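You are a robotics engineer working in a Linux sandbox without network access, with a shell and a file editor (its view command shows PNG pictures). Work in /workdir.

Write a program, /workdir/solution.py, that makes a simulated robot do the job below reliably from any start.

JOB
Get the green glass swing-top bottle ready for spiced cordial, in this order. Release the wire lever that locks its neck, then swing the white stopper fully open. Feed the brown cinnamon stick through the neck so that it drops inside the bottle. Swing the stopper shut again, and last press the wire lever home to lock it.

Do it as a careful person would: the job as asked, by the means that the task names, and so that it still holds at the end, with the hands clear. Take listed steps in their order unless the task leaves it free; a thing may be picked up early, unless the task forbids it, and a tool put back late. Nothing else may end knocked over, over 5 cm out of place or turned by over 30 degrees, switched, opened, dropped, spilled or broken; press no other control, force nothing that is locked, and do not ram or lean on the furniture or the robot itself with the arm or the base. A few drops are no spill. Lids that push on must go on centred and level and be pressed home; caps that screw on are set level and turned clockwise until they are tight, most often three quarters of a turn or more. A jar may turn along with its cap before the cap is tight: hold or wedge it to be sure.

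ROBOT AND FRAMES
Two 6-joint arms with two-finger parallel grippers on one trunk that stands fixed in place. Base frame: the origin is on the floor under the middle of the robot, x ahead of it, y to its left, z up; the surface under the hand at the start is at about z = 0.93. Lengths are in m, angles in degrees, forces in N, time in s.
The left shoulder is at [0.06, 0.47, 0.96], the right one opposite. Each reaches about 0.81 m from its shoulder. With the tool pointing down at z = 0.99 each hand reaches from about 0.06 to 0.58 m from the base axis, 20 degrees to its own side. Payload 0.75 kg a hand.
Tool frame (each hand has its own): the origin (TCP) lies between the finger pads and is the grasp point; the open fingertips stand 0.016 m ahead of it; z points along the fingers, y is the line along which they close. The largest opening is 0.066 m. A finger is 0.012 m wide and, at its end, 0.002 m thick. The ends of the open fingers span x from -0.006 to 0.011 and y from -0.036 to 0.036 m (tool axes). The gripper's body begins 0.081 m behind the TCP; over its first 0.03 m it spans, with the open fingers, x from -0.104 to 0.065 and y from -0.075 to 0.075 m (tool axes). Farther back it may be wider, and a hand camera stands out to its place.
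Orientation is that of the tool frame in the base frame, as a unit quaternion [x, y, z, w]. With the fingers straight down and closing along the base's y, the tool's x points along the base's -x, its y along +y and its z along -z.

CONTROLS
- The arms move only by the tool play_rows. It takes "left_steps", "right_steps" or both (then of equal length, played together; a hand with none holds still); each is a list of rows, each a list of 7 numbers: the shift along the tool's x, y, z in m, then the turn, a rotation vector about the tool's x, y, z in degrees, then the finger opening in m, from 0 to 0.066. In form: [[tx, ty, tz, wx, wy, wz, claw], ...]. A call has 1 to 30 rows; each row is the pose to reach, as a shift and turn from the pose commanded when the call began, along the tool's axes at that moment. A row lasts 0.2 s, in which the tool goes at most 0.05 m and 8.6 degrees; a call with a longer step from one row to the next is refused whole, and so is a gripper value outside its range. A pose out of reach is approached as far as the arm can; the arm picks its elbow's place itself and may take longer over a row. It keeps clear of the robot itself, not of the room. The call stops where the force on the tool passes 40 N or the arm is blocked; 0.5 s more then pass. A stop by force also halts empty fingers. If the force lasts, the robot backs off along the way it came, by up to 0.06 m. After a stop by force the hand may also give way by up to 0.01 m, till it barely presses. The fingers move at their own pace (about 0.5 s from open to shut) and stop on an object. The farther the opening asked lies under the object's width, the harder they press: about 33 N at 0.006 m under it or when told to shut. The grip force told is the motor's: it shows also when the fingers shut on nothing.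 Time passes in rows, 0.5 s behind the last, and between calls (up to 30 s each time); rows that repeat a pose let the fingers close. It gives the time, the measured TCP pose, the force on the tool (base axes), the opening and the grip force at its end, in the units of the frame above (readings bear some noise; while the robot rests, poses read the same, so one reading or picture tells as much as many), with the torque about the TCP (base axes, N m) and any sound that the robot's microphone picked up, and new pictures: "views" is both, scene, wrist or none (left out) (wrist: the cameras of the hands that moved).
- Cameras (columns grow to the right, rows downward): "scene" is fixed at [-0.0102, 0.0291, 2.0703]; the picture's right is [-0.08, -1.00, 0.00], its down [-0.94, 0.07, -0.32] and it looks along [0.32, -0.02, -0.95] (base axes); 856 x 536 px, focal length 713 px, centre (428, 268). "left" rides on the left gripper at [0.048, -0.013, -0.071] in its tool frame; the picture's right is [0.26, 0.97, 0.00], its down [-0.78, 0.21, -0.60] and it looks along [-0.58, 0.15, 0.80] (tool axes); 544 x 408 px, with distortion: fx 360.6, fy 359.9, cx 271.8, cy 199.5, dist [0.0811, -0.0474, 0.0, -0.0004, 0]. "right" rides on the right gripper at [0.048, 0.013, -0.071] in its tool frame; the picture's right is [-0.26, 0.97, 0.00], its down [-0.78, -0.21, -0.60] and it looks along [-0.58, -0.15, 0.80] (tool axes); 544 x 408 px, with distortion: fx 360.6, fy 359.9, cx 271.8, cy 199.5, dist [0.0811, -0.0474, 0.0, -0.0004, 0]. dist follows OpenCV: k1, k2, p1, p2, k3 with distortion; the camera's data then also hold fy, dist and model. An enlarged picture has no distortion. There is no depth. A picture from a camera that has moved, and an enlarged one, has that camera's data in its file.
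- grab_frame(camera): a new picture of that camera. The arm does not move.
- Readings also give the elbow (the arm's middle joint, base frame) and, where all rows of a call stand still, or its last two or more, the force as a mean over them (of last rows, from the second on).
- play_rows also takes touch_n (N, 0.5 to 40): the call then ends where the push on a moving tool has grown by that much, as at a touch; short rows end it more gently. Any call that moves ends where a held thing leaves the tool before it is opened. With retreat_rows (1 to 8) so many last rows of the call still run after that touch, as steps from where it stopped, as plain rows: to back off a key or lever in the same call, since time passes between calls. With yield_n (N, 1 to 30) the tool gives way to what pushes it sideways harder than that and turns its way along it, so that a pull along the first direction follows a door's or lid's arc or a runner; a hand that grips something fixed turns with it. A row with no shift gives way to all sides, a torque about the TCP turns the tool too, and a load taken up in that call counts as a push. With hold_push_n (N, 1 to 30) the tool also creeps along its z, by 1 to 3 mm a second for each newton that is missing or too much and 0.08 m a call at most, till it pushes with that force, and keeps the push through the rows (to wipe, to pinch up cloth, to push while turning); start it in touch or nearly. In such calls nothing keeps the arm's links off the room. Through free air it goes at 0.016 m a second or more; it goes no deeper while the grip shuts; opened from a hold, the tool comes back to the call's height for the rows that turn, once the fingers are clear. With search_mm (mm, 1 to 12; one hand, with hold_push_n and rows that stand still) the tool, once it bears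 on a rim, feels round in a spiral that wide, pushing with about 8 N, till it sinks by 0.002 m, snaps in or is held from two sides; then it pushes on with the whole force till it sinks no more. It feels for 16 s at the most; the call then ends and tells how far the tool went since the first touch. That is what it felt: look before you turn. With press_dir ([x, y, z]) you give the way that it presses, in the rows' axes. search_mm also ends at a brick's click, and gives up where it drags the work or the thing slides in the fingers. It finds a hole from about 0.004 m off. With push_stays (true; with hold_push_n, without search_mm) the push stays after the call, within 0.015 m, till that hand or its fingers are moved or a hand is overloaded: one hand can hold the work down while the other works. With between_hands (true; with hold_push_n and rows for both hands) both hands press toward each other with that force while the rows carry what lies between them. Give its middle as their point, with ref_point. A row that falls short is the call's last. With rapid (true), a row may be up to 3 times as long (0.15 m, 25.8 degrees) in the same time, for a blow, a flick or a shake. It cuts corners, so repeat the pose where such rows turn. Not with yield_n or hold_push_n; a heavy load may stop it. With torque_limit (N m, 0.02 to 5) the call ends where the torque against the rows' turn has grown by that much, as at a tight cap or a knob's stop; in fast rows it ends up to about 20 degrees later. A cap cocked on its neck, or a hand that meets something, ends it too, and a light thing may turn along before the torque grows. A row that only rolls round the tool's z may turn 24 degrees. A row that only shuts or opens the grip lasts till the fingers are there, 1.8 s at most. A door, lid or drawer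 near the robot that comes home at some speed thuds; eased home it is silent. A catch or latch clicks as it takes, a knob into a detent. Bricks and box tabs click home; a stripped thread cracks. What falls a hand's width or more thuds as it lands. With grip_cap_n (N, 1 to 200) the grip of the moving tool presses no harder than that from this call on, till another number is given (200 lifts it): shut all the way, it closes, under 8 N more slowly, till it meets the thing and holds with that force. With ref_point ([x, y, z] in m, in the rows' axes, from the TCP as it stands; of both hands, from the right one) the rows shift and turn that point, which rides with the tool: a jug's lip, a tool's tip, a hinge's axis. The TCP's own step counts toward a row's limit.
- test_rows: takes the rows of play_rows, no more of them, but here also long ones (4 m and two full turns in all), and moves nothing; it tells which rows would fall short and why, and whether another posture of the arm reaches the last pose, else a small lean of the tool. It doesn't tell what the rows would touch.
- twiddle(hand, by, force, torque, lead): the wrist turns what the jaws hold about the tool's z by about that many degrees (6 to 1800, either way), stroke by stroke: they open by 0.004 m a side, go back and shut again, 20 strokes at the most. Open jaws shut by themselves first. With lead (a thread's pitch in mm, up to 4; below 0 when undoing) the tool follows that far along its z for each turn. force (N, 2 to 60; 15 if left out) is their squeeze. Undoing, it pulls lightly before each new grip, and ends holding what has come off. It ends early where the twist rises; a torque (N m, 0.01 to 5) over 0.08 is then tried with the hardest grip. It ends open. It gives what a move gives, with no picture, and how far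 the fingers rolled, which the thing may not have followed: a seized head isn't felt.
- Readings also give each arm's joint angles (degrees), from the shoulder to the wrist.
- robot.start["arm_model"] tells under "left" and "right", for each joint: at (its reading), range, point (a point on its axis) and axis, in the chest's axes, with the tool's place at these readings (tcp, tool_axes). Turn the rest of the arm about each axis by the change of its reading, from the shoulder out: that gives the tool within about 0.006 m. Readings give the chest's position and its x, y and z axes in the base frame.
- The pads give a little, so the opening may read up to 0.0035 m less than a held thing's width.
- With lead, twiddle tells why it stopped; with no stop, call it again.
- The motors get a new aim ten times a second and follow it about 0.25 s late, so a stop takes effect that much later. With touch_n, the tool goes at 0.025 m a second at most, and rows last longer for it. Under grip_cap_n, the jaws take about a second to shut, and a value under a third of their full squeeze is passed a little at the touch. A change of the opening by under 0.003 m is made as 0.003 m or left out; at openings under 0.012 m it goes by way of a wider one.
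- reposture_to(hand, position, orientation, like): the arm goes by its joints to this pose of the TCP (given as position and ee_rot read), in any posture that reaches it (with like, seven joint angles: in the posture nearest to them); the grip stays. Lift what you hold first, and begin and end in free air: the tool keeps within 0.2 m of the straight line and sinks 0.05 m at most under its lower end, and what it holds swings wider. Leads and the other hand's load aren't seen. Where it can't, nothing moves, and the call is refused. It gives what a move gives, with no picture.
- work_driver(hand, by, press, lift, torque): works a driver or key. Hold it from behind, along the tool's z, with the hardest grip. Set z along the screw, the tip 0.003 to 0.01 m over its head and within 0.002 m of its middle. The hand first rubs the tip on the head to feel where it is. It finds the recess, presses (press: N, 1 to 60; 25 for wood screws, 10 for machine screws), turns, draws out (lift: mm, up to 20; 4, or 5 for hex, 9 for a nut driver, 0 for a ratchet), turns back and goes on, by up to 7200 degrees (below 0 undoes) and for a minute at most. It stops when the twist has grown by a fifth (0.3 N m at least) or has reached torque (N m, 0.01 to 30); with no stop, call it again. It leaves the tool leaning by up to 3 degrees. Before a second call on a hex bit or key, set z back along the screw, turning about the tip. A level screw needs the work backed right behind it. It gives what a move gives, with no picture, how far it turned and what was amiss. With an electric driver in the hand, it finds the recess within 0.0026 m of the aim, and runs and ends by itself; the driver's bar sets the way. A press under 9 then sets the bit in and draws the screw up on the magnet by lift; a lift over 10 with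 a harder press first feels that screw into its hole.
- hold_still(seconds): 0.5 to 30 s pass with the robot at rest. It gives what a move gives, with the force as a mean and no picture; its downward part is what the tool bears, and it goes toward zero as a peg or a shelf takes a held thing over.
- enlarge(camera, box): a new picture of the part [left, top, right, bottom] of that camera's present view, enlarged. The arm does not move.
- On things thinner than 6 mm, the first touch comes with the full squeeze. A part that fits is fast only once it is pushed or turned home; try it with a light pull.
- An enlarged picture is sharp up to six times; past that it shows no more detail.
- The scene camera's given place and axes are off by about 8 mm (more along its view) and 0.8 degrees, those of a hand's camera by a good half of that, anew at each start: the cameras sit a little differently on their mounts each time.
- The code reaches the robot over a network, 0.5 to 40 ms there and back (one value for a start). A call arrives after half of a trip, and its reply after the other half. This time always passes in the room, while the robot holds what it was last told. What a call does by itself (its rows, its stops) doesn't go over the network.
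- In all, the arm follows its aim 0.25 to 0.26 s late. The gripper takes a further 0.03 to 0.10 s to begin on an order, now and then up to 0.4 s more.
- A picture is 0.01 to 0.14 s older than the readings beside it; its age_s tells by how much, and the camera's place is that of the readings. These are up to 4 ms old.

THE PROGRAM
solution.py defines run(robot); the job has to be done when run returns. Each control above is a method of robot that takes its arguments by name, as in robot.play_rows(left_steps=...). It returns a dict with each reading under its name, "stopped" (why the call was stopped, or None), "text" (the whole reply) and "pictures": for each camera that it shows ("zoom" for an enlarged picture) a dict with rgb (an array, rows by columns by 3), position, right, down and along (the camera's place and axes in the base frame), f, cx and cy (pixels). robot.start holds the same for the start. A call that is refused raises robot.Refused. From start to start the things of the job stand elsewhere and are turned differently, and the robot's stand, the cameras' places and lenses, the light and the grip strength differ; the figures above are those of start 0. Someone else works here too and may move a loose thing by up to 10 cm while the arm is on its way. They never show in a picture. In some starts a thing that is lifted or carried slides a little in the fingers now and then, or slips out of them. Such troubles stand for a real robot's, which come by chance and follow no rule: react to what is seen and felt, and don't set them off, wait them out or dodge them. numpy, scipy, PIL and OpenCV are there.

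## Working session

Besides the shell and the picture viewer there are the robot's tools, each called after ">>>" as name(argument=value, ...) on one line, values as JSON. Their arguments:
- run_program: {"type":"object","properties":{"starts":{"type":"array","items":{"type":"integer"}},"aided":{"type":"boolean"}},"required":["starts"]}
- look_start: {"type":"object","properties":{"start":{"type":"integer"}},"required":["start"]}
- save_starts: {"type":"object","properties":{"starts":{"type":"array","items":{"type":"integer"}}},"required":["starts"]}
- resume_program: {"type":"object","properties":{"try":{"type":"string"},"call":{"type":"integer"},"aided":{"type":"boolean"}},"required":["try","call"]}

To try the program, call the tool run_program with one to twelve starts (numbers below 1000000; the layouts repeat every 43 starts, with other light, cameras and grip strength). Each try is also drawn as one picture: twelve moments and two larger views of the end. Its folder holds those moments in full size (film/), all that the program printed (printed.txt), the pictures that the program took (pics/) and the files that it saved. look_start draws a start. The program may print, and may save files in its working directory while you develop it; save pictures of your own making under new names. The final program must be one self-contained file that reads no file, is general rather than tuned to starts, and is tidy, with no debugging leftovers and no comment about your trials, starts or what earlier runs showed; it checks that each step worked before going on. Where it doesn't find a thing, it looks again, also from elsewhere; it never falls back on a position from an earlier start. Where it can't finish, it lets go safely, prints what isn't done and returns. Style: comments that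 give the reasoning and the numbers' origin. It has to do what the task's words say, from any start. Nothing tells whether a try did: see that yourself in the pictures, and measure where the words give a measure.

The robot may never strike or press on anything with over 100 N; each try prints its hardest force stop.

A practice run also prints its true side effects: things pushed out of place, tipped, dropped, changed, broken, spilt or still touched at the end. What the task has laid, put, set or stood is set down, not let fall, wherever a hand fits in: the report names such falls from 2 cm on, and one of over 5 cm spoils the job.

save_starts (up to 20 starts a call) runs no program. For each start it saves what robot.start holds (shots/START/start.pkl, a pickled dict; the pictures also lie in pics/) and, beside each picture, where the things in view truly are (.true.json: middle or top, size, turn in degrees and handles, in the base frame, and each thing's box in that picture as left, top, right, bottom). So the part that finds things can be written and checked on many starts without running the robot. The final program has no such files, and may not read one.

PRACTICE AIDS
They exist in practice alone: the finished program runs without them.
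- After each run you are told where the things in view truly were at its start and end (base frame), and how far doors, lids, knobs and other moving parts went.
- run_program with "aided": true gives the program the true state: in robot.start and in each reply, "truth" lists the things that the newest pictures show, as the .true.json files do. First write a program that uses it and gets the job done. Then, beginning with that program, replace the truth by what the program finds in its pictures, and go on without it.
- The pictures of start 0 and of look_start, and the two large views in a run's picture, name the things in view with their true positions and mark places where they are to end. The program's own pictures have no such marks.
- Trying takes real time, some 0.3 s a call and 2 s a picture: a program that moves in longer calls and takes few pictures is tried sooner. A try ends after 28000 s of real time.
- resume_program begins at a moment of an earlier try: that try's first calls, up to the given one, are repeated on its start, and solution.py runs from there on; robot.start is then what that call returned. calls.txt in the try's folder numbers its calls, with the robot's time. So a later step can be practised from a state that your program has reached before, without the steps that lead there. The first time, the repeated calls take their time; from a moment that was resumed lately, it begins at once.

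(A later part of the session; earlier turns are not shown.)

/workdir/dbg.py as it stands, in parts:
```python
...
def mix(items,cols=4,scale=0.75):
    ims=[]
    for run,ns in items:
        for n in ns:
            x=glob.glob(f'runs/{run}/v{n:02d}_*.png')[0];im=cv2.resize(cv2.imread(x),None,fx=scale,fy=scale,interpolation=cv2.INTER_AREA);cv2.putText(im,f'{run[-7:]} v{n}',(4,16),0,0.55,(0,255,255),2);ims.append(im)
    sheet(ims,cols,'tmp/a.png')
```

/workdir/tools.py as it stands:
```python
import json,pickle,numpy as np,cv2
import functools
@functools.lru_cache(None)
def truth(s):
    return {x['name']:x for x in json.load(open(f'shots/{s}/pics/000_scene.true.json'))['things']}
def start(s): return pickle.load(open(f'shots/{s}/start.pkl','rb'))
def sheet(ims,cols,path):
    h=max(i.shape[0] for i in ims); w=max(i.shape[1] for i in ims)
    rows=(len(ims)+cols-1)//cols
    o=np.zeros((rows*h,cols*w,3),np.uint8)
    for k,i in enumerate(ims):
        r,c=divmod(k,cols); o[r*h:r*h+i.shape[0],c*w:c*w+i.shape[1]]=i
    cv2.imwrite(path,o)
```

>>> run_program(starts=[36,39,5,6,8,9,12,13,14,15,17,29], aided=true)

```text
start 36: the program ran to its end; ended at 828 s after 573 calls; force stops 0; side effects: none; picture: runs/026_start36/film.png
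truly, at the start (base frame, m): apple bottle wire lever middle [0.555, -0.042, 1.107], turned to -0.0 degrees (shut 0.0, open 60.0); apple bottle stopper middle [0.539, -0.048, 1.142], turned to -0.0 degrees (shut 0.0, open 130.0); cinnamon stick middle [0.355, -0.072, 0.934], turned 57.0 degrees; apple bottle middle [0.54, -0.048, 1.032], turned 113.0 degrees; pistachio middle [0.613, 0.497, 0.941], turned -86.0 degrees; pistachio middle [0.619, 0.474, 0.942], turned -68.0 degrees; pistachio middle [0.617, 0.527, 0.942], turned 174.0 degrees; pistachio middle [0.626, 0.484, 0.941], turned -33.0 degrees; grey bowl middle [0.635, 0.497, 0.962], turned 0.0 degrees; pistachio middle [0.624, 0.516, 0.941], turned -148.0 degrees; pistachio middle [0.634, 0.469, 0.942], turned 30.0 degrees; pistachio middle [0.636, 0.497, 0.941], turned 92.0 degrees; grounds cup middle [0.636, -0.45, 0.967], turned -90.0 degrees; coffee mill middle [0.66, -0.45, 1.011], turned -90.0 degrees; pistachio middle [0.635, 0.531, 0.943], turned 116.0 degrees; pistachio middle [0.644, 0.483, 0.942], turned 19.0 degrees
truly, at the end (base frame, m): apple bottle wire lever middle [0.556, -0.04, 1.107], turned to -0.0 degrees (shut 0.0, open 60.0); apple bottle stopper middle [0.539, -0.045, 1.142], turned to -0.0 degrees (shut 0.0, open 130.0); cinnamon stick middle [0.538, -0.044, 0.961], turned -6.0 degrees; apple bottle middle [0.54, -0.045, 1.032], turned 106.0 degrees; pistachio middle [0.613, 0.497, 0.941], turned -86.0 degrees; pistachio middle [0.619, 0.474, 0.942], turned -68.0 degrees; pistachio middle [0.617, 0.527, 0.942], turned 174.0 degrees; pistachio middle [0.626, 0.484, 0.941], turned -33.0 degrees; grey bowl middle [0.635, 0.497, 0.962], turned 0.0 degrees; pistachio middle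 [0.624, 0.516, 0.941], turned -148.0 degrees; pistachio middle [0.634, 0.469, 0.942], turned 30.0 degrees; pistachio middle [0.636, 0.497, 0.941], turned 92.0 degrees; pistachio middle [0.635, 0.531, 0.943], turned 116.0 degrees; grounds cup middle [0.636, -0.45, 0.967], turned -90.0 degrees; coffee mill middle [0.66, -0.45, 1.011], turned -90.0 degrees; pistachio middle [0.644, 0.483, 0.942], turned 19.0 degrees
truly, parts that move: apple bottle wire lever turns from 0 (shut) to 60 (open) degrees: -0 at the start, -0 to 60 on the way, -0 at the end; apple bottle stopper turns from 0 (shut) to 130 (open) degrees: -0 at the start, -0 to 130 on the way, -0 at the end; baking cabinet top drawer slides from 0 (shut) to 400 (open) mm: 0 at the start, 0 to 0 on the way, 0 at the end; drawer unit top drawer slides from 0 (shut) to 400 (open) mm: 0 at the start, 0 to 0 on the way, 0 at the end; coffee mill crank turns from 0 (shut) to 360 (open) degrees: -0 at the start, -0 to -0 on the way, -0 at the end
Could not release the wire lever: the bottle was not seen where it should be.
Could not put the bottle back: the right arm was stopped: stopped in row 1 (right hand): the held thing left the tool; the commanded pose is now the measured one.
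Could not put the bottle back: the lever has come open again.
Could not put the bottle back: the bottle was not seen where it should be.
Done.

start 39: the program ran to its end; ended at 425 s after 292 calls; force stops 0; side effects: none; picture: runs/026_start39/film.png
truly, at the start (base frame, m): apple bottle wire lever middle [0.603, -0.06, 1.107], turned to -0.0 degrees (shut 0.0, open 60.0); apple bottle stopper middle [0.586, -0.058, 1.142], turned to -0.0 degrees (shut 0.0, open 130.0); cinnamon stick middle [0.355, -0.185, 0.934], turned 1.0 degrees; apple bottle middle [0.587, -0.058, 1.032], turned 83.0 degrees; dip bowl middle [0.605, 0.495, 0.96], turned 0.0 degrees; round table mat middle [0.625, 0.485, 0.931], turned 0.0 degrees; pistachio middle [0.603, 0.309, 0.942], turned -100.0 degrees; pistachio middle [0.617, 0.327, 0.942], turned 174.0 degrees; pistachio middle [0.603, 0.285, 0.942], turned -120.0 degrees; pistachio middle [0.613, 0.297, 0.941], turned -86.0 degrees; pistachio middle [0.624, 0.316, 0.941], turned -148.0 degrees; pistachio middle [0.635, 0.331, 0.943], turned 116.0 degrees; grey bowl middle [0.635, 0.297, 0.962], turned 0.0 degrees; coffee mill crank middle [0.66, -0.706, 1.119], turned to -0.0 degrees (shut 0.0, open 360.0); pistachio middle [0.619, 0.274, 0.942], turned -68.0 degrees; pistachio middle [0.647, 0.33, 0.942], turned 145.0 degrees
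truly, at the end (base frame, m): apple bottle wire lever middle [0.604, -0.053, 1.107], turned to -0.0 degrees (shut 0.0, open 60.0); apple bottle stopper middle [0.587, -0.051, 1.142], turned to -0.0 degrees (shut 0.0, open 130.0); cinnamon stick middle [0.591, -0.063, 0.968], turned 27.0 degrees; apple bottle middle [0.587, -0.051, 1.032], turned 85.0 degrees; dip bowl middle [0.605, 0.495, 0.96], turned 0.0 degrees; round table mat middle [0.625, 0.485, 0.931], turned 0.0 degrees; pistachio middle [0.603, 0.309, 0.942], turned -100.0 degrees; pistachio middle [0.617, 0.327, 0.942], turned 174.0 degrees; pistachio middle [0.603, 0.285, 0.942], turned -120.0 degrees; pistachio middle [0.613, 0.297, 0.941], turned -86.0 degrees; pistachio middle [0.624, 0.316, 0.941], turned -148.0 degrees; pistachio middle [0.635, 0.331, 0.943], turned 116.0 degrees; grey bowl middle [0.635, 0.297, 0.962], turned 0.0 degrees; pistachio middle [0.619, 0.274, 0.942], turned -68.0 degrees; pistachio middle [0.626, 0.284, 0.941], turned -33.0 degrees; pistachio middle [0.647, 0.33, 0.942], turned 145.0 degrees
truly, parts that move: apple bottle wire lever turns from 0 (shut) to 60 (open) degrees: -0 at the start, -0 to 60 on the way, -0 at the end; apple bottle stopper turns from 0 (shut) to 130 (open) degrees: -0 at the start, -0 to 130 on the way, -0 at the end; coffee mill crank turns from 0 (shut) to 360 (open) degrees: -0 at the start, -0 to -0 on the way, -0 at the end; drawer unit top drawer slides from 0 (shut) to 400 (open) mm: 0 at the start, 0 to 0 on the way, 0 at the end
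Done.

start 5: the program ran to its end; ended at 703 s after 432 calls; force stops 2, the hardest at 40 N; side effects: coffee mill was pushed out of place; swing bottle was pushed out of place; picture: runs/026_start5/film.png
truly, at the start (base frame, m): apple bottle wire lever middle [0.47, 0.008, 1.107], turned to -0.0 degrees (shut 0.0, open 60.0); apple bottle stopper middle [0.477, 0.024, 1.142], turned to -0.0 degrees (shut 0.0, open 130.0); cinnamon stick middle [0.339, -0.175, 0.934], turned 35.0 degrees; apple bottle middle [0.477, 0.023, 1.032], turned -24.0 degrees; pistachio middle [0.603, 0.485, 0.942], turned -120.0 degrees; pistachio middle [0.603, 0.509, 0.942], turned -100.0 degrees; pistachio middle [0.613, 0.497, 0.941], turned -86.0 degrees; pistachio middle [0.619, 0.474, 0.942], turned -68.0 degrees; pistachio middle [0.617, 0.527, 0.942], turned 174.0 degrees; pistachio middle [0.626, 0.484, 0.941], turned -33.0 degrees; grey bowl middle [0.635, 0.497, 0.962], turned 0.0 degrees; pistachio middle [0.624, 0.516, 0.941], turned -148.0 degrees; pistachio middle [0.634, 0.469, 0.942], turned 30.0 degrees; pistachio middle [0.636, 0.497, 0.941], turned 92.0 degrees; grounds cup middle [0.636, -0.45, 0.967], turned -90.0 degrees; coffee mill middle [0.66, -0.45, 1.011], turned -90.0 degrees
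truly, at the end (base frame, m): apple bottle wire lever middle [0.427, 0.039, 1.127], turned to 57.3 degrees (shut 0.0, open 60.0); apple bottle stopper middle [0.377, 0.058, 1.142], turned to 130.0 degrees (shut 0.0, open 130.0); cinnamon stick middle [0.42, 0.049, 0.969], turned -2.0 degrees; apple bottle middle [0.409, 0.046, 1.032], turned 70.0 degrees; pistachio middle [0.603, 0.485, 0.942], turned -120.0 degrees; pistachio middle [0.603, 0.509, 0.942], turned -100.0 degrees; pistachio middle [0.613, 0.497, 0.941], turned -86.0 degrees; pistachio middle [0.619, 0.474, 0.942], turned -68.0 degrees; pistachio middle [0.617, 0.527, 0.942], turned 174.0 degrees; pistachio middle [0.626, 0.484, 0.941], turned -33.0 degrees; grey bowl middle [0.635, 0.497, 0.962], turned 0.0 degrees; pistachio middle [0.624, 0.516, 0.941], turned -148.0 degrees; pistachio middle [0.634, 0.469, 0.942], turned 30.0 degrees; pistachio middle [0.636, 0.497, 0.941], turned 92.0 degrees; pistachio middle [0.635, 0.531, 0.943], turned 116.0 degrees; pistachio middle [0.644, 0.483, 0.942], turned 19.0 degrees
truly, parts that move: apple bottle wire lever turns from 0 (shut) to 60 (open) degrees: -0 at the start, -0 to 60 on the way, 57.3 at the end; apple bottle stopper turns from 0 (shut) to 130 (open) degrees: -0 at the start, -0 to 130 on the way, 130 at the end; mug wall cupboard flap turns from 0 (shut) to 85 (open) degrees: 0 at the start, 0 to 0 on the way, 0 at the end; baking cabinet top drawer slides from 0 (shut) to 400 (open) mm: 0 at the start, 0 to 0 on the way, 0 at the end; drawer unit top drawer slides from 0 (shut) to 400 (open) mm: 0 at the start, 0 to 0 on the way, 0 at the end; coffee mill crank turns from 0 (shut) to 360 (open) degrees: -0 at the start, -0 to 0.9 on the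 way, 0.9 at the end
Could not release the wire lever: the lever did not come up.
Could not drop the cinnamon stick into the bottle: the stick did not drop into the bottle.
Could not drop the cinnamon stick into the bottle: the stick was not seen where it should be.
Could not drop the cinnamon stick into the bottle: the right arm was stopped: stopped in row 4 (right hand): the force on the tool passed its limit at 40 N (the readings are from after the stop); the commanded pose is now the measured one.
Could not drop the cinnamon stick into the bottle: the right arm was stopped: stopped in row 2 (right hand): the force on the tool passed its limit at 40 N (the readings are from after the stop); the commanded pose is now the measured one.
Could not drop the cinnamon stick into the bottle: the stick was not seen where it should be.
Could not drop the cinnamon stick into the bottle: the stick was not seen where it should be.
Not done: drop the cinnamon stick into the bottle; swing the stopper shut; press the wire lever home; put the bottle back.

start 6: the program ran to its end; ended at 362 s after 236 calls; force stops 0; side effects: none; picture: runs/026_start6/film.png
truly, at the start (base frame, m): apple bottle wire lever middle [0.518, 0.078, 1.107], turned to -0.0 degrees (shut 0.0, open 60.0); apple bottle stopper middle [0.525, 0.094, 1.142], turned to -0.0 degrees (shut 0.0, open 130.0); cinnamon stick middle [0.428, -0.141, 0.934], turned 99.0 degrees; apple bottle middle [0.525, 0.093, 1.032], turned -26.0 degrees; pistachio middle [0.603, 0.535, 0.942], turned -120.0 degrees; pistachio middle [0.603, 0.559, 0.942], turned -100.0 degrees; pistachio middle [0.613, 0.547, 0.941], turned -86.0 degrees; pistachio middle [0.619, 0.524, 0.942], turned -68.0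 degrees; pistachio middle [0.626, 0.534, 0.941], turned -33.0 degrees; coffee canister middle [0.63, -0.57, 0.97], turned -90.0 degrees; grey bowl middle [0.635, 0.547, 0.962], turned 0.0 degrees; pistachio middle [0.617, 0.577, 0.942], turned 174.0 degrees; pistachio middle [0.634, 0.519, 0.942], turned 30.0 degrees; pistachio middle [0.624, 0.566, 0.941], turned -148.0 degrees; pistachio middle [0.636, 0.547, 0.941], turned 92.0 degrees; grounds cup middle [0.636, -0.4, 0.967], turned -90.0 degrees
truly, at the end (base frame, m): apple bottle wire lever middle [0.517, 0.076, 1.107], turned to -0.0 degrees (shut 0.0, open 60.0); apple bottle stopper middle [0.525, 0.092, 1.142], turned to -0.0 degrees (shut 0.0, open 130.0); cinnamon stick middle [0.524, 0.086, 0.961], turned 84.0 degrees; apple bottle middle [0.524, 0.091, 1.032], turned -26.0 degrees; pistachio middle [0.603, 0.535, 0.942], turned -120.0 degrees; pistachio middle [0.603, 0.559, 0.942], turned -100.0 degrees; pistachio middle [0.613, 0.547, 0.941], turned -86.0 degrees; pistachio middle [0.619, 0.524, 0.942], turned -68.0 degrees; coffee canister middle [0.63, -0.57, 0.97], turned -90.0 degrees; pistachio middle [0.626, 0.534, 0.941], turned -33.0 degrees; grey bowl middle [0.635, 0.547, 0.962], turned 0.0 degrees; pistachio middle [0.617, 0.577, 0.942], turned 174.0 degrees; pistachio middle [0.634, 0.519, 0.942], turned 30.0 degrees; pistachio middle [0.624, 0.566, 0.941], turned -148.0 degrees; pistachio middle [0.636, 0.547, 0.941], turned 92.0 degrees; grounds cup middle [0.636, -0.4, 0.967], turned -90.0 degrees
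truly, parts that move: apple bottle wire lever turns from 0 (shut) to 60 (open) degrees: -0 at the start, -0 to 60 on the way, -0 at the end; apple bottle stopper turns from 0 (shut) to 130 (open) degrees: -0 at the start, -0 to 130 on the way, -0 at the end; baking cabinet top drawer slides from 0 (shut) to 400 (open) mm: 0 at the start, 0 to 0 on the way, 0 at the end; mug wall cupboard flap turns from 0 (shut) to 85 (open) degrees: 0 at the start, 0 to 0 on the way, 0 at the end; drawer unit top drawer slides from 0 (shut) to 400 (open) mm: 0 at the start, 0 to 0 on the way, 0 at the end; coffee mill crank turns from 0 (shut) to 360 (open) degrees: -0 at the start, -0 to -0 on the way, -0 at the end
Done.

start 8: the program ran to its end; ended at 413 s after 275 calls; force stops 0; side effects: none; picture: runs/026_start8/film.png
truly, at the start (base frame, m): apple bottle wire lever middle [0.34, 0.042, 1.107], turned to -0.0 degrees (shut 0.0, open 60.0); apple bottle stopper middle [0.357, 0.039, 1.142], turned to -0.0 degrees (shut 0.0, open 130.0); cinnamon stick middle [0.349, -0.121, 0.934], turned 3.0 degrees; apple bottle middle [0.356, 0.039, 1.032], turned -101.0 degrees; coffee mill crank middle [0.66, -0.456, 1.119], turned to -0.0 degrees (shut 0.0, open 360.0); pistachio middle [0.613, 0.547, 0.941], turned -86.0 degrees; pistachio middle [0.626, 0.534, 0.941], turned -33.0 degrees; coffee canister middle [0.63, -0.57, 0.97], turned -90.0 degrees; grey bowl middle [0.635, 0.547, 0.962], turned 0.0 degrees; pistachio middle [0.617, 0.577, 0.942], turned 174.0 degrees; pistachio middle [0.624, 0.566, 0.941], turned -148.0 degrees; pistachio middle [0.634, 0.519, 0.942], turned 30.0 degrees; pistachio middle [0.636, 0.547, 0.941], turned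 92.0 degrees; grounds cup middle [0.636, -0.4, 0.967], turned -90.0 degrees; coffee mill middle [0.66, -0.4, 1.011], turned -90.0 degrees; pistachio middle [0.644, 0.533, 0.942], turned 19.0 degrees
truly, at the end (base frame, m): apple bottle wire lever middle [0.34, 0.034, 1.107], turned to -0.0 degrees (shut 0.0, open 60.0); apple bottle stopper middle [0.356, 0.029, 1.142], turned to -0.0 degrees (shut 0.0, open 130.0); apple bottle middle [0.356, 0.03, 1.032], turned -106.0 degrees; coffee mill crank middle [0.66, -0.456, 1.119], turned to -0.0 degrees (shut 0.0, open 360.0); pistachio middle [0.613, 0.547, 0.941], turned -86.0 degrees; coffee canister middle [0.63, -0.57, 0.97], turned -90.0 degrees; pistachio middle [0.626, 0.534, 0.941], turned -33.0 degrees; pistachio middle [0.617, 0.577, 0.942], turned 174.0 degrees; grey bowl middle [0.635, 0.547, 0.962], turned 0.0 degrees; pistachio middle [0.634, 0.519, 0.942], turned 30.0 degrees; pistachio middle [0.624, 0.566, 0.941], turned -148.0 degrees; pistachio middle [0.636, 0.547, 0.941], turned 92.0 degrees; grounds cup middle [0.636, -0.4, 0.967], turned -90.0 degrees; coffee mill middle [0.66, -0.4, 1.011], turned -90.0 degrees; pistachio middle [0.644, 0.533, 0.942], turned 19.0 degrees; pistachio middle [0.635, 0.581, 0.943], turned 116.0 degrees
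truly, parts that move: apple bottle wire lever turns from 0 (shut) to 60 (open) degrees: -0 at the start, -0 to 60 on the way, -0 at the end; apple bottle stopper turns from 0 (shut) to 130 (open) degrees: -0 at the start, -0 to 130 on the way, -0 at the end; coffee mill crank turns from 0 (shut) to 360 (open) degrees: -0 at the start, -0 to -0 on the way, -0 at the end; baking cabinet top drawer slides from 0 (shut) to 400 (open) mm: 0 at the start, 0 to 0 on the way, 0 at the end; mug wall cupboard flap turns from 0 (shut) to 85 (open) degrees: 0 at the start, 0 to 0 on the way, 0 at the end; drawer unit top drawer slides from 0 (shut) to 400 (open) mm: 0 at the start, 0 to 0 on the way, 0 at the end
Done.

start 9: the program ran to its end; ended at 412 s after 263 calls; force stops 0; side effects: none; picture: runs/026_start9/film.png
truly, at the start (base frame, m): apple bottle wire lever middle [0.485, 0.087, 1.107], turned to -0.0 degrees (shut 0.0, open 60.0); apple bottle stopper middle [0.493, 0.071, 1.142], turned to -0.0 degrees (shut 0.0, open 130.0); cinnamon stick middle [0.502, -0.36, 0.934], turned -170.0 degrees; apple bottle middle [0.493, 0.072, 1.032], turned -153.0 degrees; pistachio middle [0.653, 0.459, 0.942], turned -100.0 degrees; pistachio middle [0.653, 0.435, 0.942], turned -120.0 degrees; coffee mill crank middle [0.71, -0.556, 1.119], turned to -0.0 degrees (shut 0.0, open 360.0); pistachio middle [0.663, 0.447, 0.941], turned -86.0 degrees; pistachio middle [0.667, 0.477, 0.942], turned 174.0 degrees; pistachio middle [0.669, 0.424, 0.942], turned -68.0 degrees; pistachio middle [0.674, 0.466, 0.941], turned -148.0 degrees; grey bowl middle [0.685, 0.447, 0.962], turned 0.0 degrees; pistachio middle [0.676, 0.434, 0.941], turned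 -33.0 degrees; pistachio middle [0.685, 0.481, 0.943], turned 116.0 degrees; pistachio middle [0.686, 0.447, 0.941], turned 92.0 degrees; pistachio middle [0.684, 0.419, 0.942], turned 30.0 degrees
truly, at the end (base frame, m): apple bottle wire lever middle [0.497, 0.082, 1.107], turned to -0.0 degrees (shut 0.0, open 60.0); apple bottle stopper middle [0.504, 0.066, 1.142], turned to -0.0 degrees (shut 0.0, open 130.0); cinnamon stick middle [0.511, 0.076, 0.968], turned -33.0 degrees; apple bottle middle [0.504, 0.067, 1.032], turned -157.0 degrees; pistachio middle [0.653, 0.459, 0.942], turned -100.0 degrees; pistachio middle [0.653, 0.435, 0.942], turned -120.0 degrees; coffee mill crank middle [0.71, -0.556, 1.119], turned to -0.0 degrees (shut 0.0, open 360.0); pistachio middle [0.663, 0.447, 0.941], turned -86.0 degrees; pistachio middle [0.667, 0.477, 0.942], turned 174.0 degrees; pistachio middle [0.669, 0.424, 0.942], turned -68.0 degrees; pistachio middle [0.674, 0.466, 0.941], turned -148.0 degrees; pistachio middle [0.676, 0.434, 0.941], turned -33.0 degrees; grey bowl middle [0.685, 0.447, 0.962], turned 0.0 degrees; pistachio middle [0.685, 0.481, 0.943], turned 116.0 degrees; pistachio middle [0.686, 0.447, 0.941], turned 92.0 degrees; pistachio middle [0.684, 0.419, 0.942], turned 30.0 degrees
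truly, parts that move: apple bottle wire lever turns from 0 (shut) to 60 (open) degrees: -0 at the start, -0 to 60 on the way, -0 at the end; apple bottle stopper turns from 0 (shut) to 130 (open) degrees: -0 at the start, -0 to 130 on the way, -0 at the end; coffee mill crank turns from 0 (shut) to 360 (open) degrees: -0 at the start, -0 to -0 on the way, -0 at the end; drawer unit top drawer slides from 0 (shut) to 400 (open) mm: 0 at the start, 0 to 0 on the way, 0 at the end; baking cabinet top drawer slides from 0 (shut) to 400 (open) mm: 0 at the start, 0 to 0 on the way, 0 at the end; coffee maker switch turns from 0 (shut) to 24 (open) degrees: -0 at the start, -0 to -0 on the way, -0 at the end
Could not drop the cinnamon stick into the bottle: the stick was not seen where it should be.
Done.

start 12: the program ran to its end; ended at 936 s after 713 calls; force stops 0; side effects: swing bottle tipped; swing bottle was pushed out of place; picture: runs/026_start12/film.png
truly, at the start (base frame, m): apple bottle wire lever middle [0.379, 0.106, 1.107], turned to -0.0 degrees (shut 0.0, open 60.0); apple bottle stopper middle [0.396, 0.108, 1.142], turned to -0.0 degrees (shut 0.0, open 130.0); cinnamon stick middle [0.367, -0.173, 0.934], turned 157.0 degrees; apple bottle middle [0.395, 0.108, 1.032], turned -84.0 degrees; pistachio middle [0.603, 0.485, 0.942], turned -120.0 degrees; pistachio middle [0.603, 0.509, 0.942], turned -100.0 degrees; pistachio middle [0.613, 0.497, 0.941], turned -86.0 degrees; pistachio middle [0.619, 0.474, 0.942], turned -68.0 degrees; pistachio middle [0.617, 0.527, 0.942], turned 174.0 degrees; pistachio middle [0.626, 0.484, 0.941], turned -33.0 degrees; grey bowl middle [0.635, 0.497, 0.962], turned 0.0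 degrees; pistachio middle [0.624, 0.516, 0.941], turned -148.0 degrees; pistachio middle [0.634, 0.469, 0.942], turned 30.0 degrees; pistachio middle [0.636, 0.497, 0.941], turned 92.0 degrees; pistachio middle [0.635, 0.531, 0.943], turned 116.0 degrees; grounds cup middle [0.636, -0.45, 0.967], turned -90.0 degrees
truly, at the end (base frame, m): apple bottle stopper middle [0.19, 0.471, 0.036], turned to -0.0 degrees (shut 0.0, open 130.0); apple bottle middle [0.151, 0.574, 0.038], turned 23.0 degrees; pistachio middle [0.603, 0.485, 0.942], turned -120.0 degrees; pistachio middle [0.603, 0.509, 0.942], turned -100.0 degrees; pistachio middle [0.613, 0.497, 0.941], turned -86.0 degrees; pistachio middle [0.619, 0.474, 0.942], turned -68.0 degrees; pistachio middle [0.617, 0.527, 0.942], turned 174.0 degrees; pistachio middle [0.626, 0.484, 0.941], turned -33.0 degrees; grey bowl middle [0.635, 0.497, 0.962], turned 0.0 degrees; pistachio middle [0.624, 0.516, 0.941], turned -148.0 degrees; pistachio middle [0.634, 0.469, 0.942], turned 30.0 degrees; pistachio middle [0.636, 0.497, 0.941], turned 92.0 degrees; pistachio middle [0.635, 0.531, 0.943], turned 116.0 degrees; pistachio middle [0.644, 0.483, 0.942], turned 19.0 degrees; pistachio middle [0.643, 0.51, 0.941], turned 145.0 degrees; grounds cup middle [0.636, -0.45, 0.967], turned -90.0 degrees
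truly, parts that move: apple bottle wire lever turns from 0 (shut) to 60 (open) degrees: -0 at the start, -0.1 to 60 on the way, 0 at the end; apple bottle stopper turns from 0 (shut) to 130 (open) degrees: -0 at the start, -0 to 129.2 on the way, -0 at the end; mug wall cupboard flap turns from 0 (shut) to 85 (open) degrees: 0 at the start, 0 to 0 on the way, 0 at the end; baking cabinet top drawer slides from 0 (shut) to 400 (open) mm: 0 at the start, 0 to 0 on the way, 0 at the end; drawer unit top drawer slides from 0 (shut) to 400 (open) mm: 0 at the start, 0 to 0 on the way, 0 at the end; coffee mill crank turns from 0 (shut) to 360 (open) degrees: -0 at the start, -0 to -0 on the way, -0 at the end
Could not put the bottle back: the bottle was not seen where it should be.
Could not put the bottle back: the bottle was not found.
Could not put the bottle back: the bottle was not found.
Could not put the bottle back: the bottle was not found.
Could not put the bottle back: the bottle was not found.
Could not put the bottle back: the bottle was not found.
Not done: put the bottle back.

start 13: the program ran to its end; ended at 412 s after 278 calls; force stops 0; side effects: none; picture: runs/026_start13/film.png
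truly, at the start (base frame, m): apple bottle wire lever middle [0.514, 0.08, 1.107], turned to -0.0 degrees (shut 0.0, open 60.0); apple bottle stopper middle [0.531, 0.085, 1.142], turned to -0.0 degrees (shut 0.0, open 130.0); cinnamon stick middle [0.511, -0.207, 0.934], turned 165.0 degrees; apple bottle middle [0.53, 0.085, 1.032], turned -72.0 degrees; coffee mill crank middle [0.66, -0.506, 1.119], turned to -0.0 degrees (shut 0.0, open 360.0); pistachio middle [0.603, 0.485, 0.942], turned -120.0 degrees; pistachio middle [0.603, 0.509, 0.942], turned -100.0 degrees; pistachio middle [0.613, 0.497, 0.941], turned -86.0 degrees; pistachio middle [0.619, 0.474, 0.942], turned -68.0 degrees; pistachio middle [0.617, 0.527, 0.942], turned 174.0 degrees; pistachio middle [0.626, 0.484, 0.941], turned -33.0 degrees; grey bowl middle [0.635, 0.497, 0.962], turned 0.0 degrees; pistachio middle [0.624, 0.516, 0.941], turned -148.0 degrees; pistachio middle [0.634, 0.469, 0.942], turned 30.0 degrees; pistachio middle [0.636, 0.497, 0.941], turned 92.0 degrees; grounds cup middle [0.636, -0.45, 0.967], turned -90.0 degrees
truly, at the end (base frame, m): apple bottle wire lever middle [0.526, 0.07, 1.107], turned to -0.0 degrees (shut 0.0, open 60.0); apple bottle stopper middle [0.542, 0.076, 1.142], turned to -0.0 degrees (shut 0.0, open 130.0); cinnamon stick middle [0.535, 0.065, 0.969], turned 44.0 degrees; apple bottle middle [0.542, 0.076, 1.032], turned -69.0 degrees; coffee mill crank middle [0.66, -0.506, 1.119], turned to -0.0 degrees (shut 0.0, open 360.0); pistachio middle [0.603, 0.485, 0.942], turned -120.0 degrees; pistachio middle [0.603, 0.509, 0.942], turned -100.0 degrees; pistachio middle [0.613, 0.497, 0.941], turned -86.0 degrees; pistachio middle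 [0.619, 0.474, 0.942], turned -68.0 degrees; pistachio middle [0.617, 0.527, 0.942], turned 174.0 degrees; pistachio middle [0.626, 0.484, 0.941], turned -33.0 degrees; grey bowl middle [0.635, 0.497, 0.962], turned 0.0 degrees; pistachio middle [0.624, 0.516, 0.941], turned -148.0 degrees; pistachio middle [0.634, 0.469, 0.942], turned 30.0 degrees; pistachio middle [0.636, 0.497, 0.941], turned 92.0 degrees; grounds cup middle [0.636, -0.45, 0.967], turned -90.0 degrees
truly, parts that move: apple bottle wire lever turns from 0 (shut) to 60 (open) degrees: -0 at the start, -0 to 60 on the way, -0 at the end; apple bottle stopper turns from 0 (shut) to 130 (open) degrees: -0 at the start, -0 to 130 on the way, -0 at the end; coffee mill crank turns from 0 (shut) to 360 (open) degrees: -0 at the start, -0 to -0 on the way, -0 at the end; mug wall cupboard flap turns from 0 (shut) to 85 (open) degrees: 0 at the start, 0 to 0 on the way, 0 at the end; baking cabinet top drawer slides from 0 (shut) to 400 (open) mm: 0 at the start, 0 to 0 on the way, 0 at the end; drawer unit top drawer slides from 0 (shut) to 400 (open) mm: 0 at the start, 0 to 0 on the way, 0 at the end; drawer unit third drawer slides from 0 (shut) to 400 (open) mm: 0 at the start, 0 to 0 on the way, 0 at the end
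Done.

start 14: the program ran to its end; ended at 137 s after 71 calls; force stops 0; side effects: none; picture: runs/026_start14/film.png
truly, at the start (base frame, m): apple bottle wire lever middle [0.556, 0.042, 1.107], turned to -0.0 degrees (shut 0.0, open 60.0); apple bottle stopper middle [0.54, 0.049, 1.142], turned to -0.0 degrees (shut 0.0, open 130.0); cinnamon stick middle [0.342, -0.082, 0.934], turned 40.0 degrees; apple bottle middle [0.541, 0.049, 1.032], turned 64.0 degrees; coffee mill crank middle [0.61, -0.456, 1.119], turned to -0.0 degrees (shut 0.0, open 360.0); pistachio middle [0.553, 0.535, 0.942], turned -120.0 degrees; pistachio middle [0.553, 0.559, 0.942], turned -100.0 degrees; pistachio middle [0.569, 0.524, 0.942], turned -68.0 degrees; pistachio middle [0.563, 0.547, 0.941], turned -86.0 degrees; coffee canister middle [0.58, -0.57, 0.97], turned -90.0 degrees; pistachio middle [0.576, 0.534, 0.941], turned -33.0 degrees; grey bowl middle [0.585, 0.547, 0.962], turned 0.0 degrees; pistachio middle [0.567, 0.577, 0.942], turned 174.0 degrees; pistachio middle [0.584, 0.519, 0.942], turned 30.0 degrees; pistachio middle [0.574, 0.566, 0.941], turned -148.0 degrees; coffee mill middle [0.61, -0.4, 1.011], turned -90.0 degrees
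truly, at the end (base frame, m): apple bottle wire lever middle [0.556, 0.042, 1.107], turned to -0.0 degrees (shut 0.0, open 60.0); apple bottle stopper middle [0.54, 0.049, 1.142], turned to -0.0 degrees (shut 0.0, open 130.0); cinnamon stick middle [0.342, -0.082, 0.934], turned 40.0 degrees; apple bottle middle [0.541, 0.049, 1.032], turned 64.0 degrees; coffee mill crank middle [0.61, -0.456, 1.119], turned to -0.0 degrees (shut 0.0, open 360.0); pistachio middle [0.553, 0.535, 0.942], turned -120.0 degrees; pistachio middle [0.553, 0.559, 0.942], turned -100.0 degrees; pistachio middle [0.569, 0.524, 0.942], turned -68.0 degrees; pistachio middle [0.563, 0.547, 0.941], turned -86.0 degrees; pistachio middle [0.576, 0.534, 0.941], turned -33.0 degrees; coffee canister middle [0.58, -0.57, 0.97], turned -90.0 degrees; grey bowl middle [0.585, 0.547, 0.962], turned 0.0 degrees; pistachio middle [0.567, 0.577, 0.942], turned 174.0 degrees; pistachio middle [0.584, 0.519, 0.942], turned 30.0 degrees; pistachio middle [0.574, 0.566, 0.941], turned -148.0 degrees; coffee mill middle [0.61, -0.4, 1.011], turned -90.0 degrees
truly, parts that move: apple bottle wire lever turns from 0 (shut) to 60 (open) degrees: -0 at the start, -0 to -0 on the way, -0 at the end; apple bottle stopper turns from 0 (shut) to 130 (open) degrees: -0 at the start, -0 to -0 on the way, -0 at the end; coffee mill crank turns from 0 (shut) to 360 (open) degrees: -0 at the start, -0 to -0 on the way, -0 at the end; mug wall cupboard flap turns from 0 (shut) to 85 (open) degrees: 0 at the start, 0 to 0 on the way, 0 at the end; baking cabinet top drawer slides from 0 (shut) to 400 (open) mm: 0 at the start, 0 to 0 on the way, 0 at the end; drawer unit top drawer slides from 0 (shut) to 400 (open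) mm: 0 at the start, 0 to 0 on the way, 0 at the end
Could not release the wire lever: the bottle was not seen where it should be.
Could not release the wire lever: the bottle was not seen where it should be.
Could not release the wire lever: the bottle was not seen where it should be.
Could not release the wire lever: the bottle was not seen where it should be.
Could not release the wire lever: the bottle was not seen where it should be.
Could not release the wire lever: the bottle was not seen where it should be.
Not done: release the wire lever; swing the stopper open; drop the cinnamon stick into the bottle; swing the stopper shut; press the wire lever home; put the bottle back.

start 15: the program ran to its end; ended at 332 s after 217 calls; force stops 0; side effects: none; picture: runs/026_start15/film.png
truly, at the start (base frame, m): apple bottle wire lever middle [0.423, 0.044, 1.107], turned to -0.0 degrees (shut 0.0, open 60.0); apple bottle stopper middle [0.42, 0.061, 1.142], turned to -0.0 degrees (shut 0.0, open 130.0); cinnamon stick middle [0.523, -0.219, 0.934], turned 108.0 degrees; apple bottle middle [0.42, 0.06, 1.032], turned 9.0 degrees; pistachio middle [0.603, 0.485, 0.942], turned -120.0 degrees; pistachio middle [0.603, 0.509, 0.942], turned -100.0 degrees; pistachio middle [0.613, 0.497, 0.941], turned -86.0 degrees; pistachio middle [0.619, 0.474, 0.942], turned -68.0 degrees; pistachio middle [0.617, 0.527, 0.942], turned 174.0 degrees; pistachio middle [0.626, 0.484, 0.941], turned -33.0 degrees; grey bowl middle [0.635, 0.497, 0.962], turned 0.0 degrees; pistachio middle [0.624, 0.516, 0.941], turned -148.0 degrees; pistachio middle [0.634, 0.469, 0.942], turned 30.0 degrees; pistachio middle [0.636, 0.497, 0.941], turned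 92.0 degrees; grounds cup middle [0.636, -0.45, 0.967], turned -90.0 degrees; coffee mill middle [0.66, -0.45, 1.011], turned -90.0 degrees
truly, at the end (base frame, m): apple bottle wire lever middle [0.424, 0.045, 1.107], turned to -0.0 degrees (shut 0.0, open 60.0); apple bottle stopper middle [0.42, 0.062, 1.142], turned to -0.0 degrees (shut 0.0, open 130.0); cinnamon stick middle [0.431, 0.063, 0.968], turned 167.0 degrees; apple bottle middle [0.42, 0.062, 1.032], turned 12.0 degrees; pistachio middle [0.603, 0.485, 0.942], turned -120.0 degrees; pistachio middle [0.603, 0.509, 0.942], turned -100.0 degrees; pistachio middle [0.613, 0.497, 0.941], turned -86.0 degrees; pistachio middle [0.619, 0.474, 0.942], turned -68.0 degrees; pistachio middle [0.617, 0.527, 0.942], turned 174.0 degrees; pistachio middle [0.626, 0.484, 0.941], turned -33.0 degrees; grey bowl middle [0.635, 0.497, 0.962], turned 0.0 degrees; pistachio middle [0.624, 0.516, 0.941], turned -148.0 degrees; pistachio middle [0.634, 0.469, 0.942], turned 30.0 degrees; pistachio middle [0.636, 0.497, 0.941], turned 92.0 degrees; grounds cup middle [0.636, -0.45, 0.967], turned -90.0 degrees; coffee mill middle [0.66, -0.45, 1.011], turned -90.0 degrees
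truly, parts that move: apple bottle wire lever turns from 0 (shut) to 60 (open) degrees: -0 at the start, -0 to 60 on the way, -0 at the end; apple bottle stopper turns from 0 (shut) to 130 (open) degrees: -0 at the start, -0 to 130 on the way, -0 at the end; mug wall cupboard flap turns from 0 (shut) to 85 (open) degrees: 0 at the start, 0 to 0 on the way, 0 at the end; baking cabinet top drawer slides from 0 (shut) to 400 (open) mm: 0 at the start, 0 to 0 on the way, 0 at the end; drawer unit top drawer slides from 0 (shut) to 400 (open) mm: 0 at the start, 0 to 0 on the way, 0 at the end; coffee mill crank turns from 0 (shut) to 360 (open) degrees: -0 at the start, -0 to -0 on the way, -0 at the end
Done.

start 17: the program ran to its end; ended at 370 s after 251 calls; force stops 0; side effects: none; picture: runs/026_start17/film.png
truly, at the start (base frame, m): apple bottle stopper middle [0.624, 0.127, 1.142], turned to -0.0 degrees (shut 0.0, open 130.0); cinnamon stick middle [0.476, -0.239, 0.934], turned -39.0 degrees; apple bottle middle [0.625, 0.127, 1.032], turned 108.0 degrees; pistachio middle [0.653, 0.485, 0.942], turned -120.0 degrees; pistachio middle [0.653, 0.509, 0.942], turned -100.0 degrees; pistachio middle [0.663, 0.497, 0.941], turned -86.0 degrees; pistachio middle [0.669, 0.474, 0.942], turned -68.0 degrees; pistachio middle [0.667, 0.527, 0.942], turned 174.0 degrees; pistachio middle [0.676, 0.484, 0.941], turned -33.0 degrees; pistachio middle [0.674, 0.516, 0.941], turned -148.0 degrees; grey bowl middle [0.685, 0.497, 0.962], turned 0.0 degrees; pistachio middle [0.684, 0.469, 0.942], turned 30.0 degrees; pistachio middle [0.686, 0.497, 0.941], turned 92.0 degrees; pistachio middle [0.685, 0.531, 0.943], turned 116.0 degrees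; grounds cup middle [0.686, -0.45, 0.967], turned -90.0 degrees; pistachio middle [0.694, 0.483, 0.942], turned 19.0 degrees
truly, at the end (base frame, m): apple bottle wire lever middle [0.654, 0.128, 1.107], turned to -0.0 degrees (shut 0.0, open 60.0); apple bottle stopper middle [0.637, 0.125, 1.142], turned to -0.0 degrees (shut 0.0, open 130.0); cinnamon stick middle [0.628, 0.125, 0.967], turned 85.0 degrees; apple bottle middle [0.637, 0.126, 1.032], turned 99.0 degrees; pistachio middle [0.653, 0.485, 0.942], turned -120.0 degrees; pistachio middle [0.653, 0.509, 0.942], turned -100.0 degrees; pistachio middle [0.663, 0.497, 0.941], turned -86.0 degrees; pistachio middle [0.669, 0.474, 0.942], turned -68.0 degrees; pistachio middle [0.667, 0.527, 0.942], turned 174.0 degrees; pistachio middle [0.676, 0.484, 0.941], turned -33.0 degrees; pistachio middle [0.674, 0.516, 0.941], turned -148.0 degrees; grey bowl middle [0.685, 0.497, 0.962], turned 0.0 degrees; pistachio middle [0.684, 0.469, 0.942], turned 30.0 degrees; pistachio middle [0.686, 0.497, 0.941], turned 92.0 degrees; pistachio middle [0.685, 0.531, 0.943], turned 116.0 degrees; grounds cup middle [0.686, -0.45, 0.967], turned -90.0 degrees
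truly, parts that move: apple bottle stopper turns from 0 (shut) to 130 (open) degrees: -0 at the start, -0 to 130 on the way, -0 at the end; apple bottle wire lever turns from 0 (shut) to 60 (open) degrees: -0 at the start, -0 to 60 on the way, -0 at the end; drawer unit top drawer slides from 0 (shut) to 400 (open) mm: 0 at the start, 0 to 0 on the way, 0 at the end; coffee mill crank turns from 0 (shut) to 360 (open) degrees: -0 at the start, -0 to -0 on the way, -0 at the end; baking cabinet top drawer slides from 0 (shut) to 400 (open) mm: 0 at the start, 0 to 0 on the way, 0 at the end
Done.

start 29: the program ran to its end; ended at 340 s after 219 calls; force stops 0; side effects: none; picture: runs/026_start29/film.png
truly, at the start (base frame, m): apple bottle wire lever middle [0.392, -0.075, 1.107], turned to -0.0 degrees (shut 0.0, open 60.0); apple bottle stopper middle [0.388, -0.058, 1.142], turned to -0.0 degrees (shut 0.0, open 130.0); cinnamon stick middle [0.378, -0.236, 0.934], turned 145.0 degrees; apple bottle middle [0.388, -0.059, 1.032], turned 15.0 degrees; pistachio middle [0.603, 0.485, 0.942], turned -120.0 degrees; pistachio middle [0.603, 0.509, 0.942], turned -100.0 degrees; pistachio middle [0.613, 0.497, 0.941], turned -86.0 degrees; pistachio middle [0.619, 0.474, 0.942], turned -68.0 degrees; pistachio middle [0.617, 0.527, 0.942], turned 174.0 degrees; pistachio middle [0.626, 0.484, 0.941], turned -33.0 degrees; grey bowl middle [0.635, 0.497, 0.962], turned 0.0 degrees; pistachio middle [0.624, 0.516, 0.941], turned -148.0 degrees; pistachio middle [0.634, 0.469, 0.942], turned 30.0 degrees; pistachio middle [0.636, 0.497, 0.941], turned 92.0 degrees; pistachio middle [0.635, 0.531, 0.943], turned 116.0 degrees; grounds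 cup middle [0.636, -0.45, 0.967], turned -90.0 degrees
truly, at the end (base frame, m): apple bottle wire lever middle [0.398, -0.051, 1.107], turned to -0.0 degrees (shut 0.0, open 60.0); apple bottle stopper middle [0.39, -0.036, 1.142], turned to -0.0 degrees (shut 0.0, open 130.0); cinnamon stick middle [0.402, -0.042, 0.969], turned 152.0 degrees; apple bottle middle [0.39, -0.037, 1.032], turned 29.0 degrees; pistachio middle [0.603, 0.485, 0.942], turned -120.0 degrees; pistachio middle [0.603, 0.509, 0.942], turned -100.0 degrees; pistachio middle [0.613, 0.497, 0.941], turned -86.0 degrees; pistachio middle [0.619, 0.474, 0.942], turned -68.0 degrees; pistachio middle [0.617, 0.527, 0.942], turned 174.0 degrees; pistachio middle [0.626, 0.484, 0.941], turned -33.0 degrees; grey bowl middle [0.635, 0.497, 0.962], turned 0.0 degrees; pistachio middle [0.624, 0.516, 0.941], turned -148.0 degrees; pistachio middle [0.634, 0.469, 0.942], turned 30.0 degrees; pistachio middle [0.636, 0.497, 0.941], turned 92.0 degrees; pistachio middle [0.635, 0.531, 0.943], turned 116.0 degrees; grounds cup middle [0.636, -0.45, 0.967], turned -90.0 degrees
truly, parts that move: apple bottle wire lever turns from 0 (shut) to 60 (open) degrees: -0 at the start, -0 to 60 on the way, -0 at the end; apple bottle stopper turns from 0 (shut) to 130 (open) degrees: -0 at the start, -0 to 130 on the way, -0 at the end; mug wall cupboard flap turns from 0 (shut) to 85 (open) degrees: 0 at the start, 0 to 0 on the way, 0 at the end; baking cabinet top drawer slides from 0 (shut) to 400 (open) mm: 0 at the start, 0 to 0 on the way, 0 at the end; drawer unit top drawer slides from 0 (shut) to 400 (open) mm: 0 at the start, 0 to 0 on the way, 0 at the end; coffee mill crank turns from 0 (shut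) to 360 (open) degrees: -0 at the start, -0 to -0 on the way, -0 at the end
Done.
```

```bash
cd /workdir; cut -c1-170 runs/026_start14/log.txt | grep -v "^#[0-9]* [a-z_]*$" | head -12; head -5 runs/026_start14/moves.txt | sed 's/  */ /g'; echo; cut -c1-170 runs/026_start12/log.txt | grep -v "^#[0-9]* [a-z_]*$" | grep -A24 -m1 "heard  click" ; python -c "
from dbg import *
mix([('026_start14',[2,3,5,6])],4,0.7)"
```

```text
#2 v1 d [ 0 -2 -3] [360 -72 931] tilt [3.  3.8] psi 130 =0.66 |  [342 -82 934] y-50 t0
#4 v2 d [ 3 -3  9] [ 555   55 1146] tilt [-0.8 -1. ] psi -26 L1 S-1 =0.56 |  L-0 S-0 [ 541   49 1032] y-26 t0
#10 v3 d [-10 -59   4] [ 545   -5 1141] tilt [  5.1 -10. ] psi -25 L-0 S-1 =0.19 |  L-0 S-0 [ 541   49 1032] y-26 t0
#10 TROUBLE come_near the bottle was not seen where it should be
#10 TROUBLE release_lever the bottle was not seen where it should be
#15 v4 d [1 1 5] [ 555   56 1141] tilt [-1.1 -1. ] psi -26 L1 S-0 =0.58 |  L-0 S-0 [ 541   49 1032] y-26 t0
#16 v5 d [-1 -2  5] [ 554   54 1146] tilt [-0.8 -1. ] psi -26 L1 S-1 =0.56 |  L-0 S-0 [ 541   49 1032] y-26 t0
#22 v6 d [-10 -31  15] [ 544   23 1151] tilt [-8.8 -5.7] psi 142 L-1 S2 =0.15 |  L-0 S-0 [ 541   49 1032] y-26 t0
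#22 TROUBLE come_near the bottle was not seen where it should be
#22 TROUBLE release_lever the bottle was not seen where it should be
#27 v7 d [1 2 4] [ 555   56 1141] tilt [-1.1 -1. ] psi -26 L1 S-1 =0.58 |  L-0 S-0 [ 541   49 1032] y-26 t0
#28 v8 d [-1 -2  5] [ 554   54 1146] tilt [-0.8 -1. ] psi -26 L1 S-1 =0.56 |  L-0 S-0 [ 541   49 1032] y-26 t0
#5 l p=[0.2942 0.3848 1.0509] e=[-0.6 0.4 0.9] gap=0.066 q=[ 20. -21. -0. 113. -0. 88. 0.] sag=[ 0.2 0.2 -0. 0.2 -0.3 -0.3 0.2] {'step': 0.04, 'swing': 8.0}
#7 l p=[0.4298 0.1588 1.1019] e=[ 0.8 -1.3 -4.4] gap=0.066 q=[ 40. -6. -0. 128. 1. -32. -1.] sag=[ 0.2 0.9 0. 0. 0.8 0. -0.6] {'step': 0.04, 'swing': 8.0}
#8 l p=[0.4294 0.1598 1.1028] e=[ 0.4 -0.4 -3.5] gap=0.066 q=[ 40. -6. -0. 128. -1. -31. 1.] sag=[-0. 1. 0. -0. -0. 0.6 0.2] {}
#9 l p=[0.4285 0.1598 1.1074] e=[-0.5 -0.4 1.1] gap=0.066 q=[ 40. -6. 0. 128. 1. -32. -1.] sag=[ 0.2 1. 0. 0. 0.6 0.3 -0.6] {}
#11 l p=[0.3923 0.2129 1.2457] e=[-2.4 1.5 -4.1] gap=0.066 q=[ 20. -21. -0. 113. -88. -41. 87.] sag=[-0.1 0.7 0. 0.5 -0.2 -0.2 0. ] {'step': 0.04, 'swing': 8.0}

#193 heard  click
#197 v48 d [ 4 -1 -1] [ 435    8 1146] tilt [-0.2  0.3] psi -37 L2 S1 =0.67 |  L0 S2 [ 405   18 1033] y-31 t1
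#197 come_near left
#203 v49 d [0 1 0] [ 403   20 1139] tilt [-0.3  0. ] psi -31 L-0 S1 =0.44 |  L-0 S2 [ 407   19 1032] y-31 t0
#203 bring left  [0.4   0.02  1.136]
#203 stroke left -9.36 [0.4   0.02  1.136] -70.84
#203 take_hold left -9.36
#205 v50 d [-1  0 -1] [ 403   20 1138] tilt [1.  0.5] psi -30 L-0 S1 =0.54 |  L-0 S2 [ 407   19 1032] y-31 t0
#207 v51 d [0 0 0] [ 403   19 1139] tilt [ 0.2 -0.2] psi -30 L0 S1 =0.49 |  L-0 S2 [ 407   19 1032] y-31 t0
#209 v52 d [ 0 -1 -1] [ 402   19 1138] tilt [-0.4 -0. ] psi -30 L-0 S1 =0.41 |  L-0 S2 [ 407   19 1032] y-31 t0
#210 carry left -9.36 [0.4   0.02  1.136] -70.84
#223 v53 d [-1 -2  0] [ 400   17 1139] tilt [-0.6  0.1] psi -102 L-0 S0 =0.49 |  L-0 S2 [ 403   16 1032] y-102 t0
#223 stroke left -8.385 [0.393 0.108 1.14 ] -72.394
#223 take_hold left -8.385
#225 v54 d [ 1 -1  0] [ 401   16 1139] tilt [-0.5 -0.3] psi -102 L1 S2 =0.55 |  L-0 S2 [ 403   16 1032] y-102 t0
#227 v55 d [0 0 1] [ 401   17 1139] tilt [ 0.7 -0.1] psi -102 L0 S2 =0.52 |  L-0 S2 [ 403   16 1032] y-102 t0
#230 v56 d [-1  0 -2] [ 400   17 1138] tilt [0.7 0.5] psi -101 L-0 S2 =0.44 |  L-0 S2 [ 403   16 1032] y-102 t0
#234 v57 d [0 0 0] [ 398   16 1137] tilt [0.1 0. ] psi -101 L-1 S3 =0.44 |  L-0 S2 [ 403   16 1032] y-102 t0
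#235 carry left -8.385 [0.393 0.108 1.14 ] -72.394
#237 heard  thud
#246 v58 d [17 12 -8] [ 410  123 1137] tilt [ 0.6 -1.6] psi -172 L-2 S2 =0.14 |  L0 S-0 [ 388  112 1034] y-163 t26
#246 TROUBLE stroke the bottle was not seen where it should be
#246 TROUBLE bring the bottle was not seen where it should be
#246 TROUBLE put_back the bottle was not seen where it should be
#248 heard  thud, thud
```

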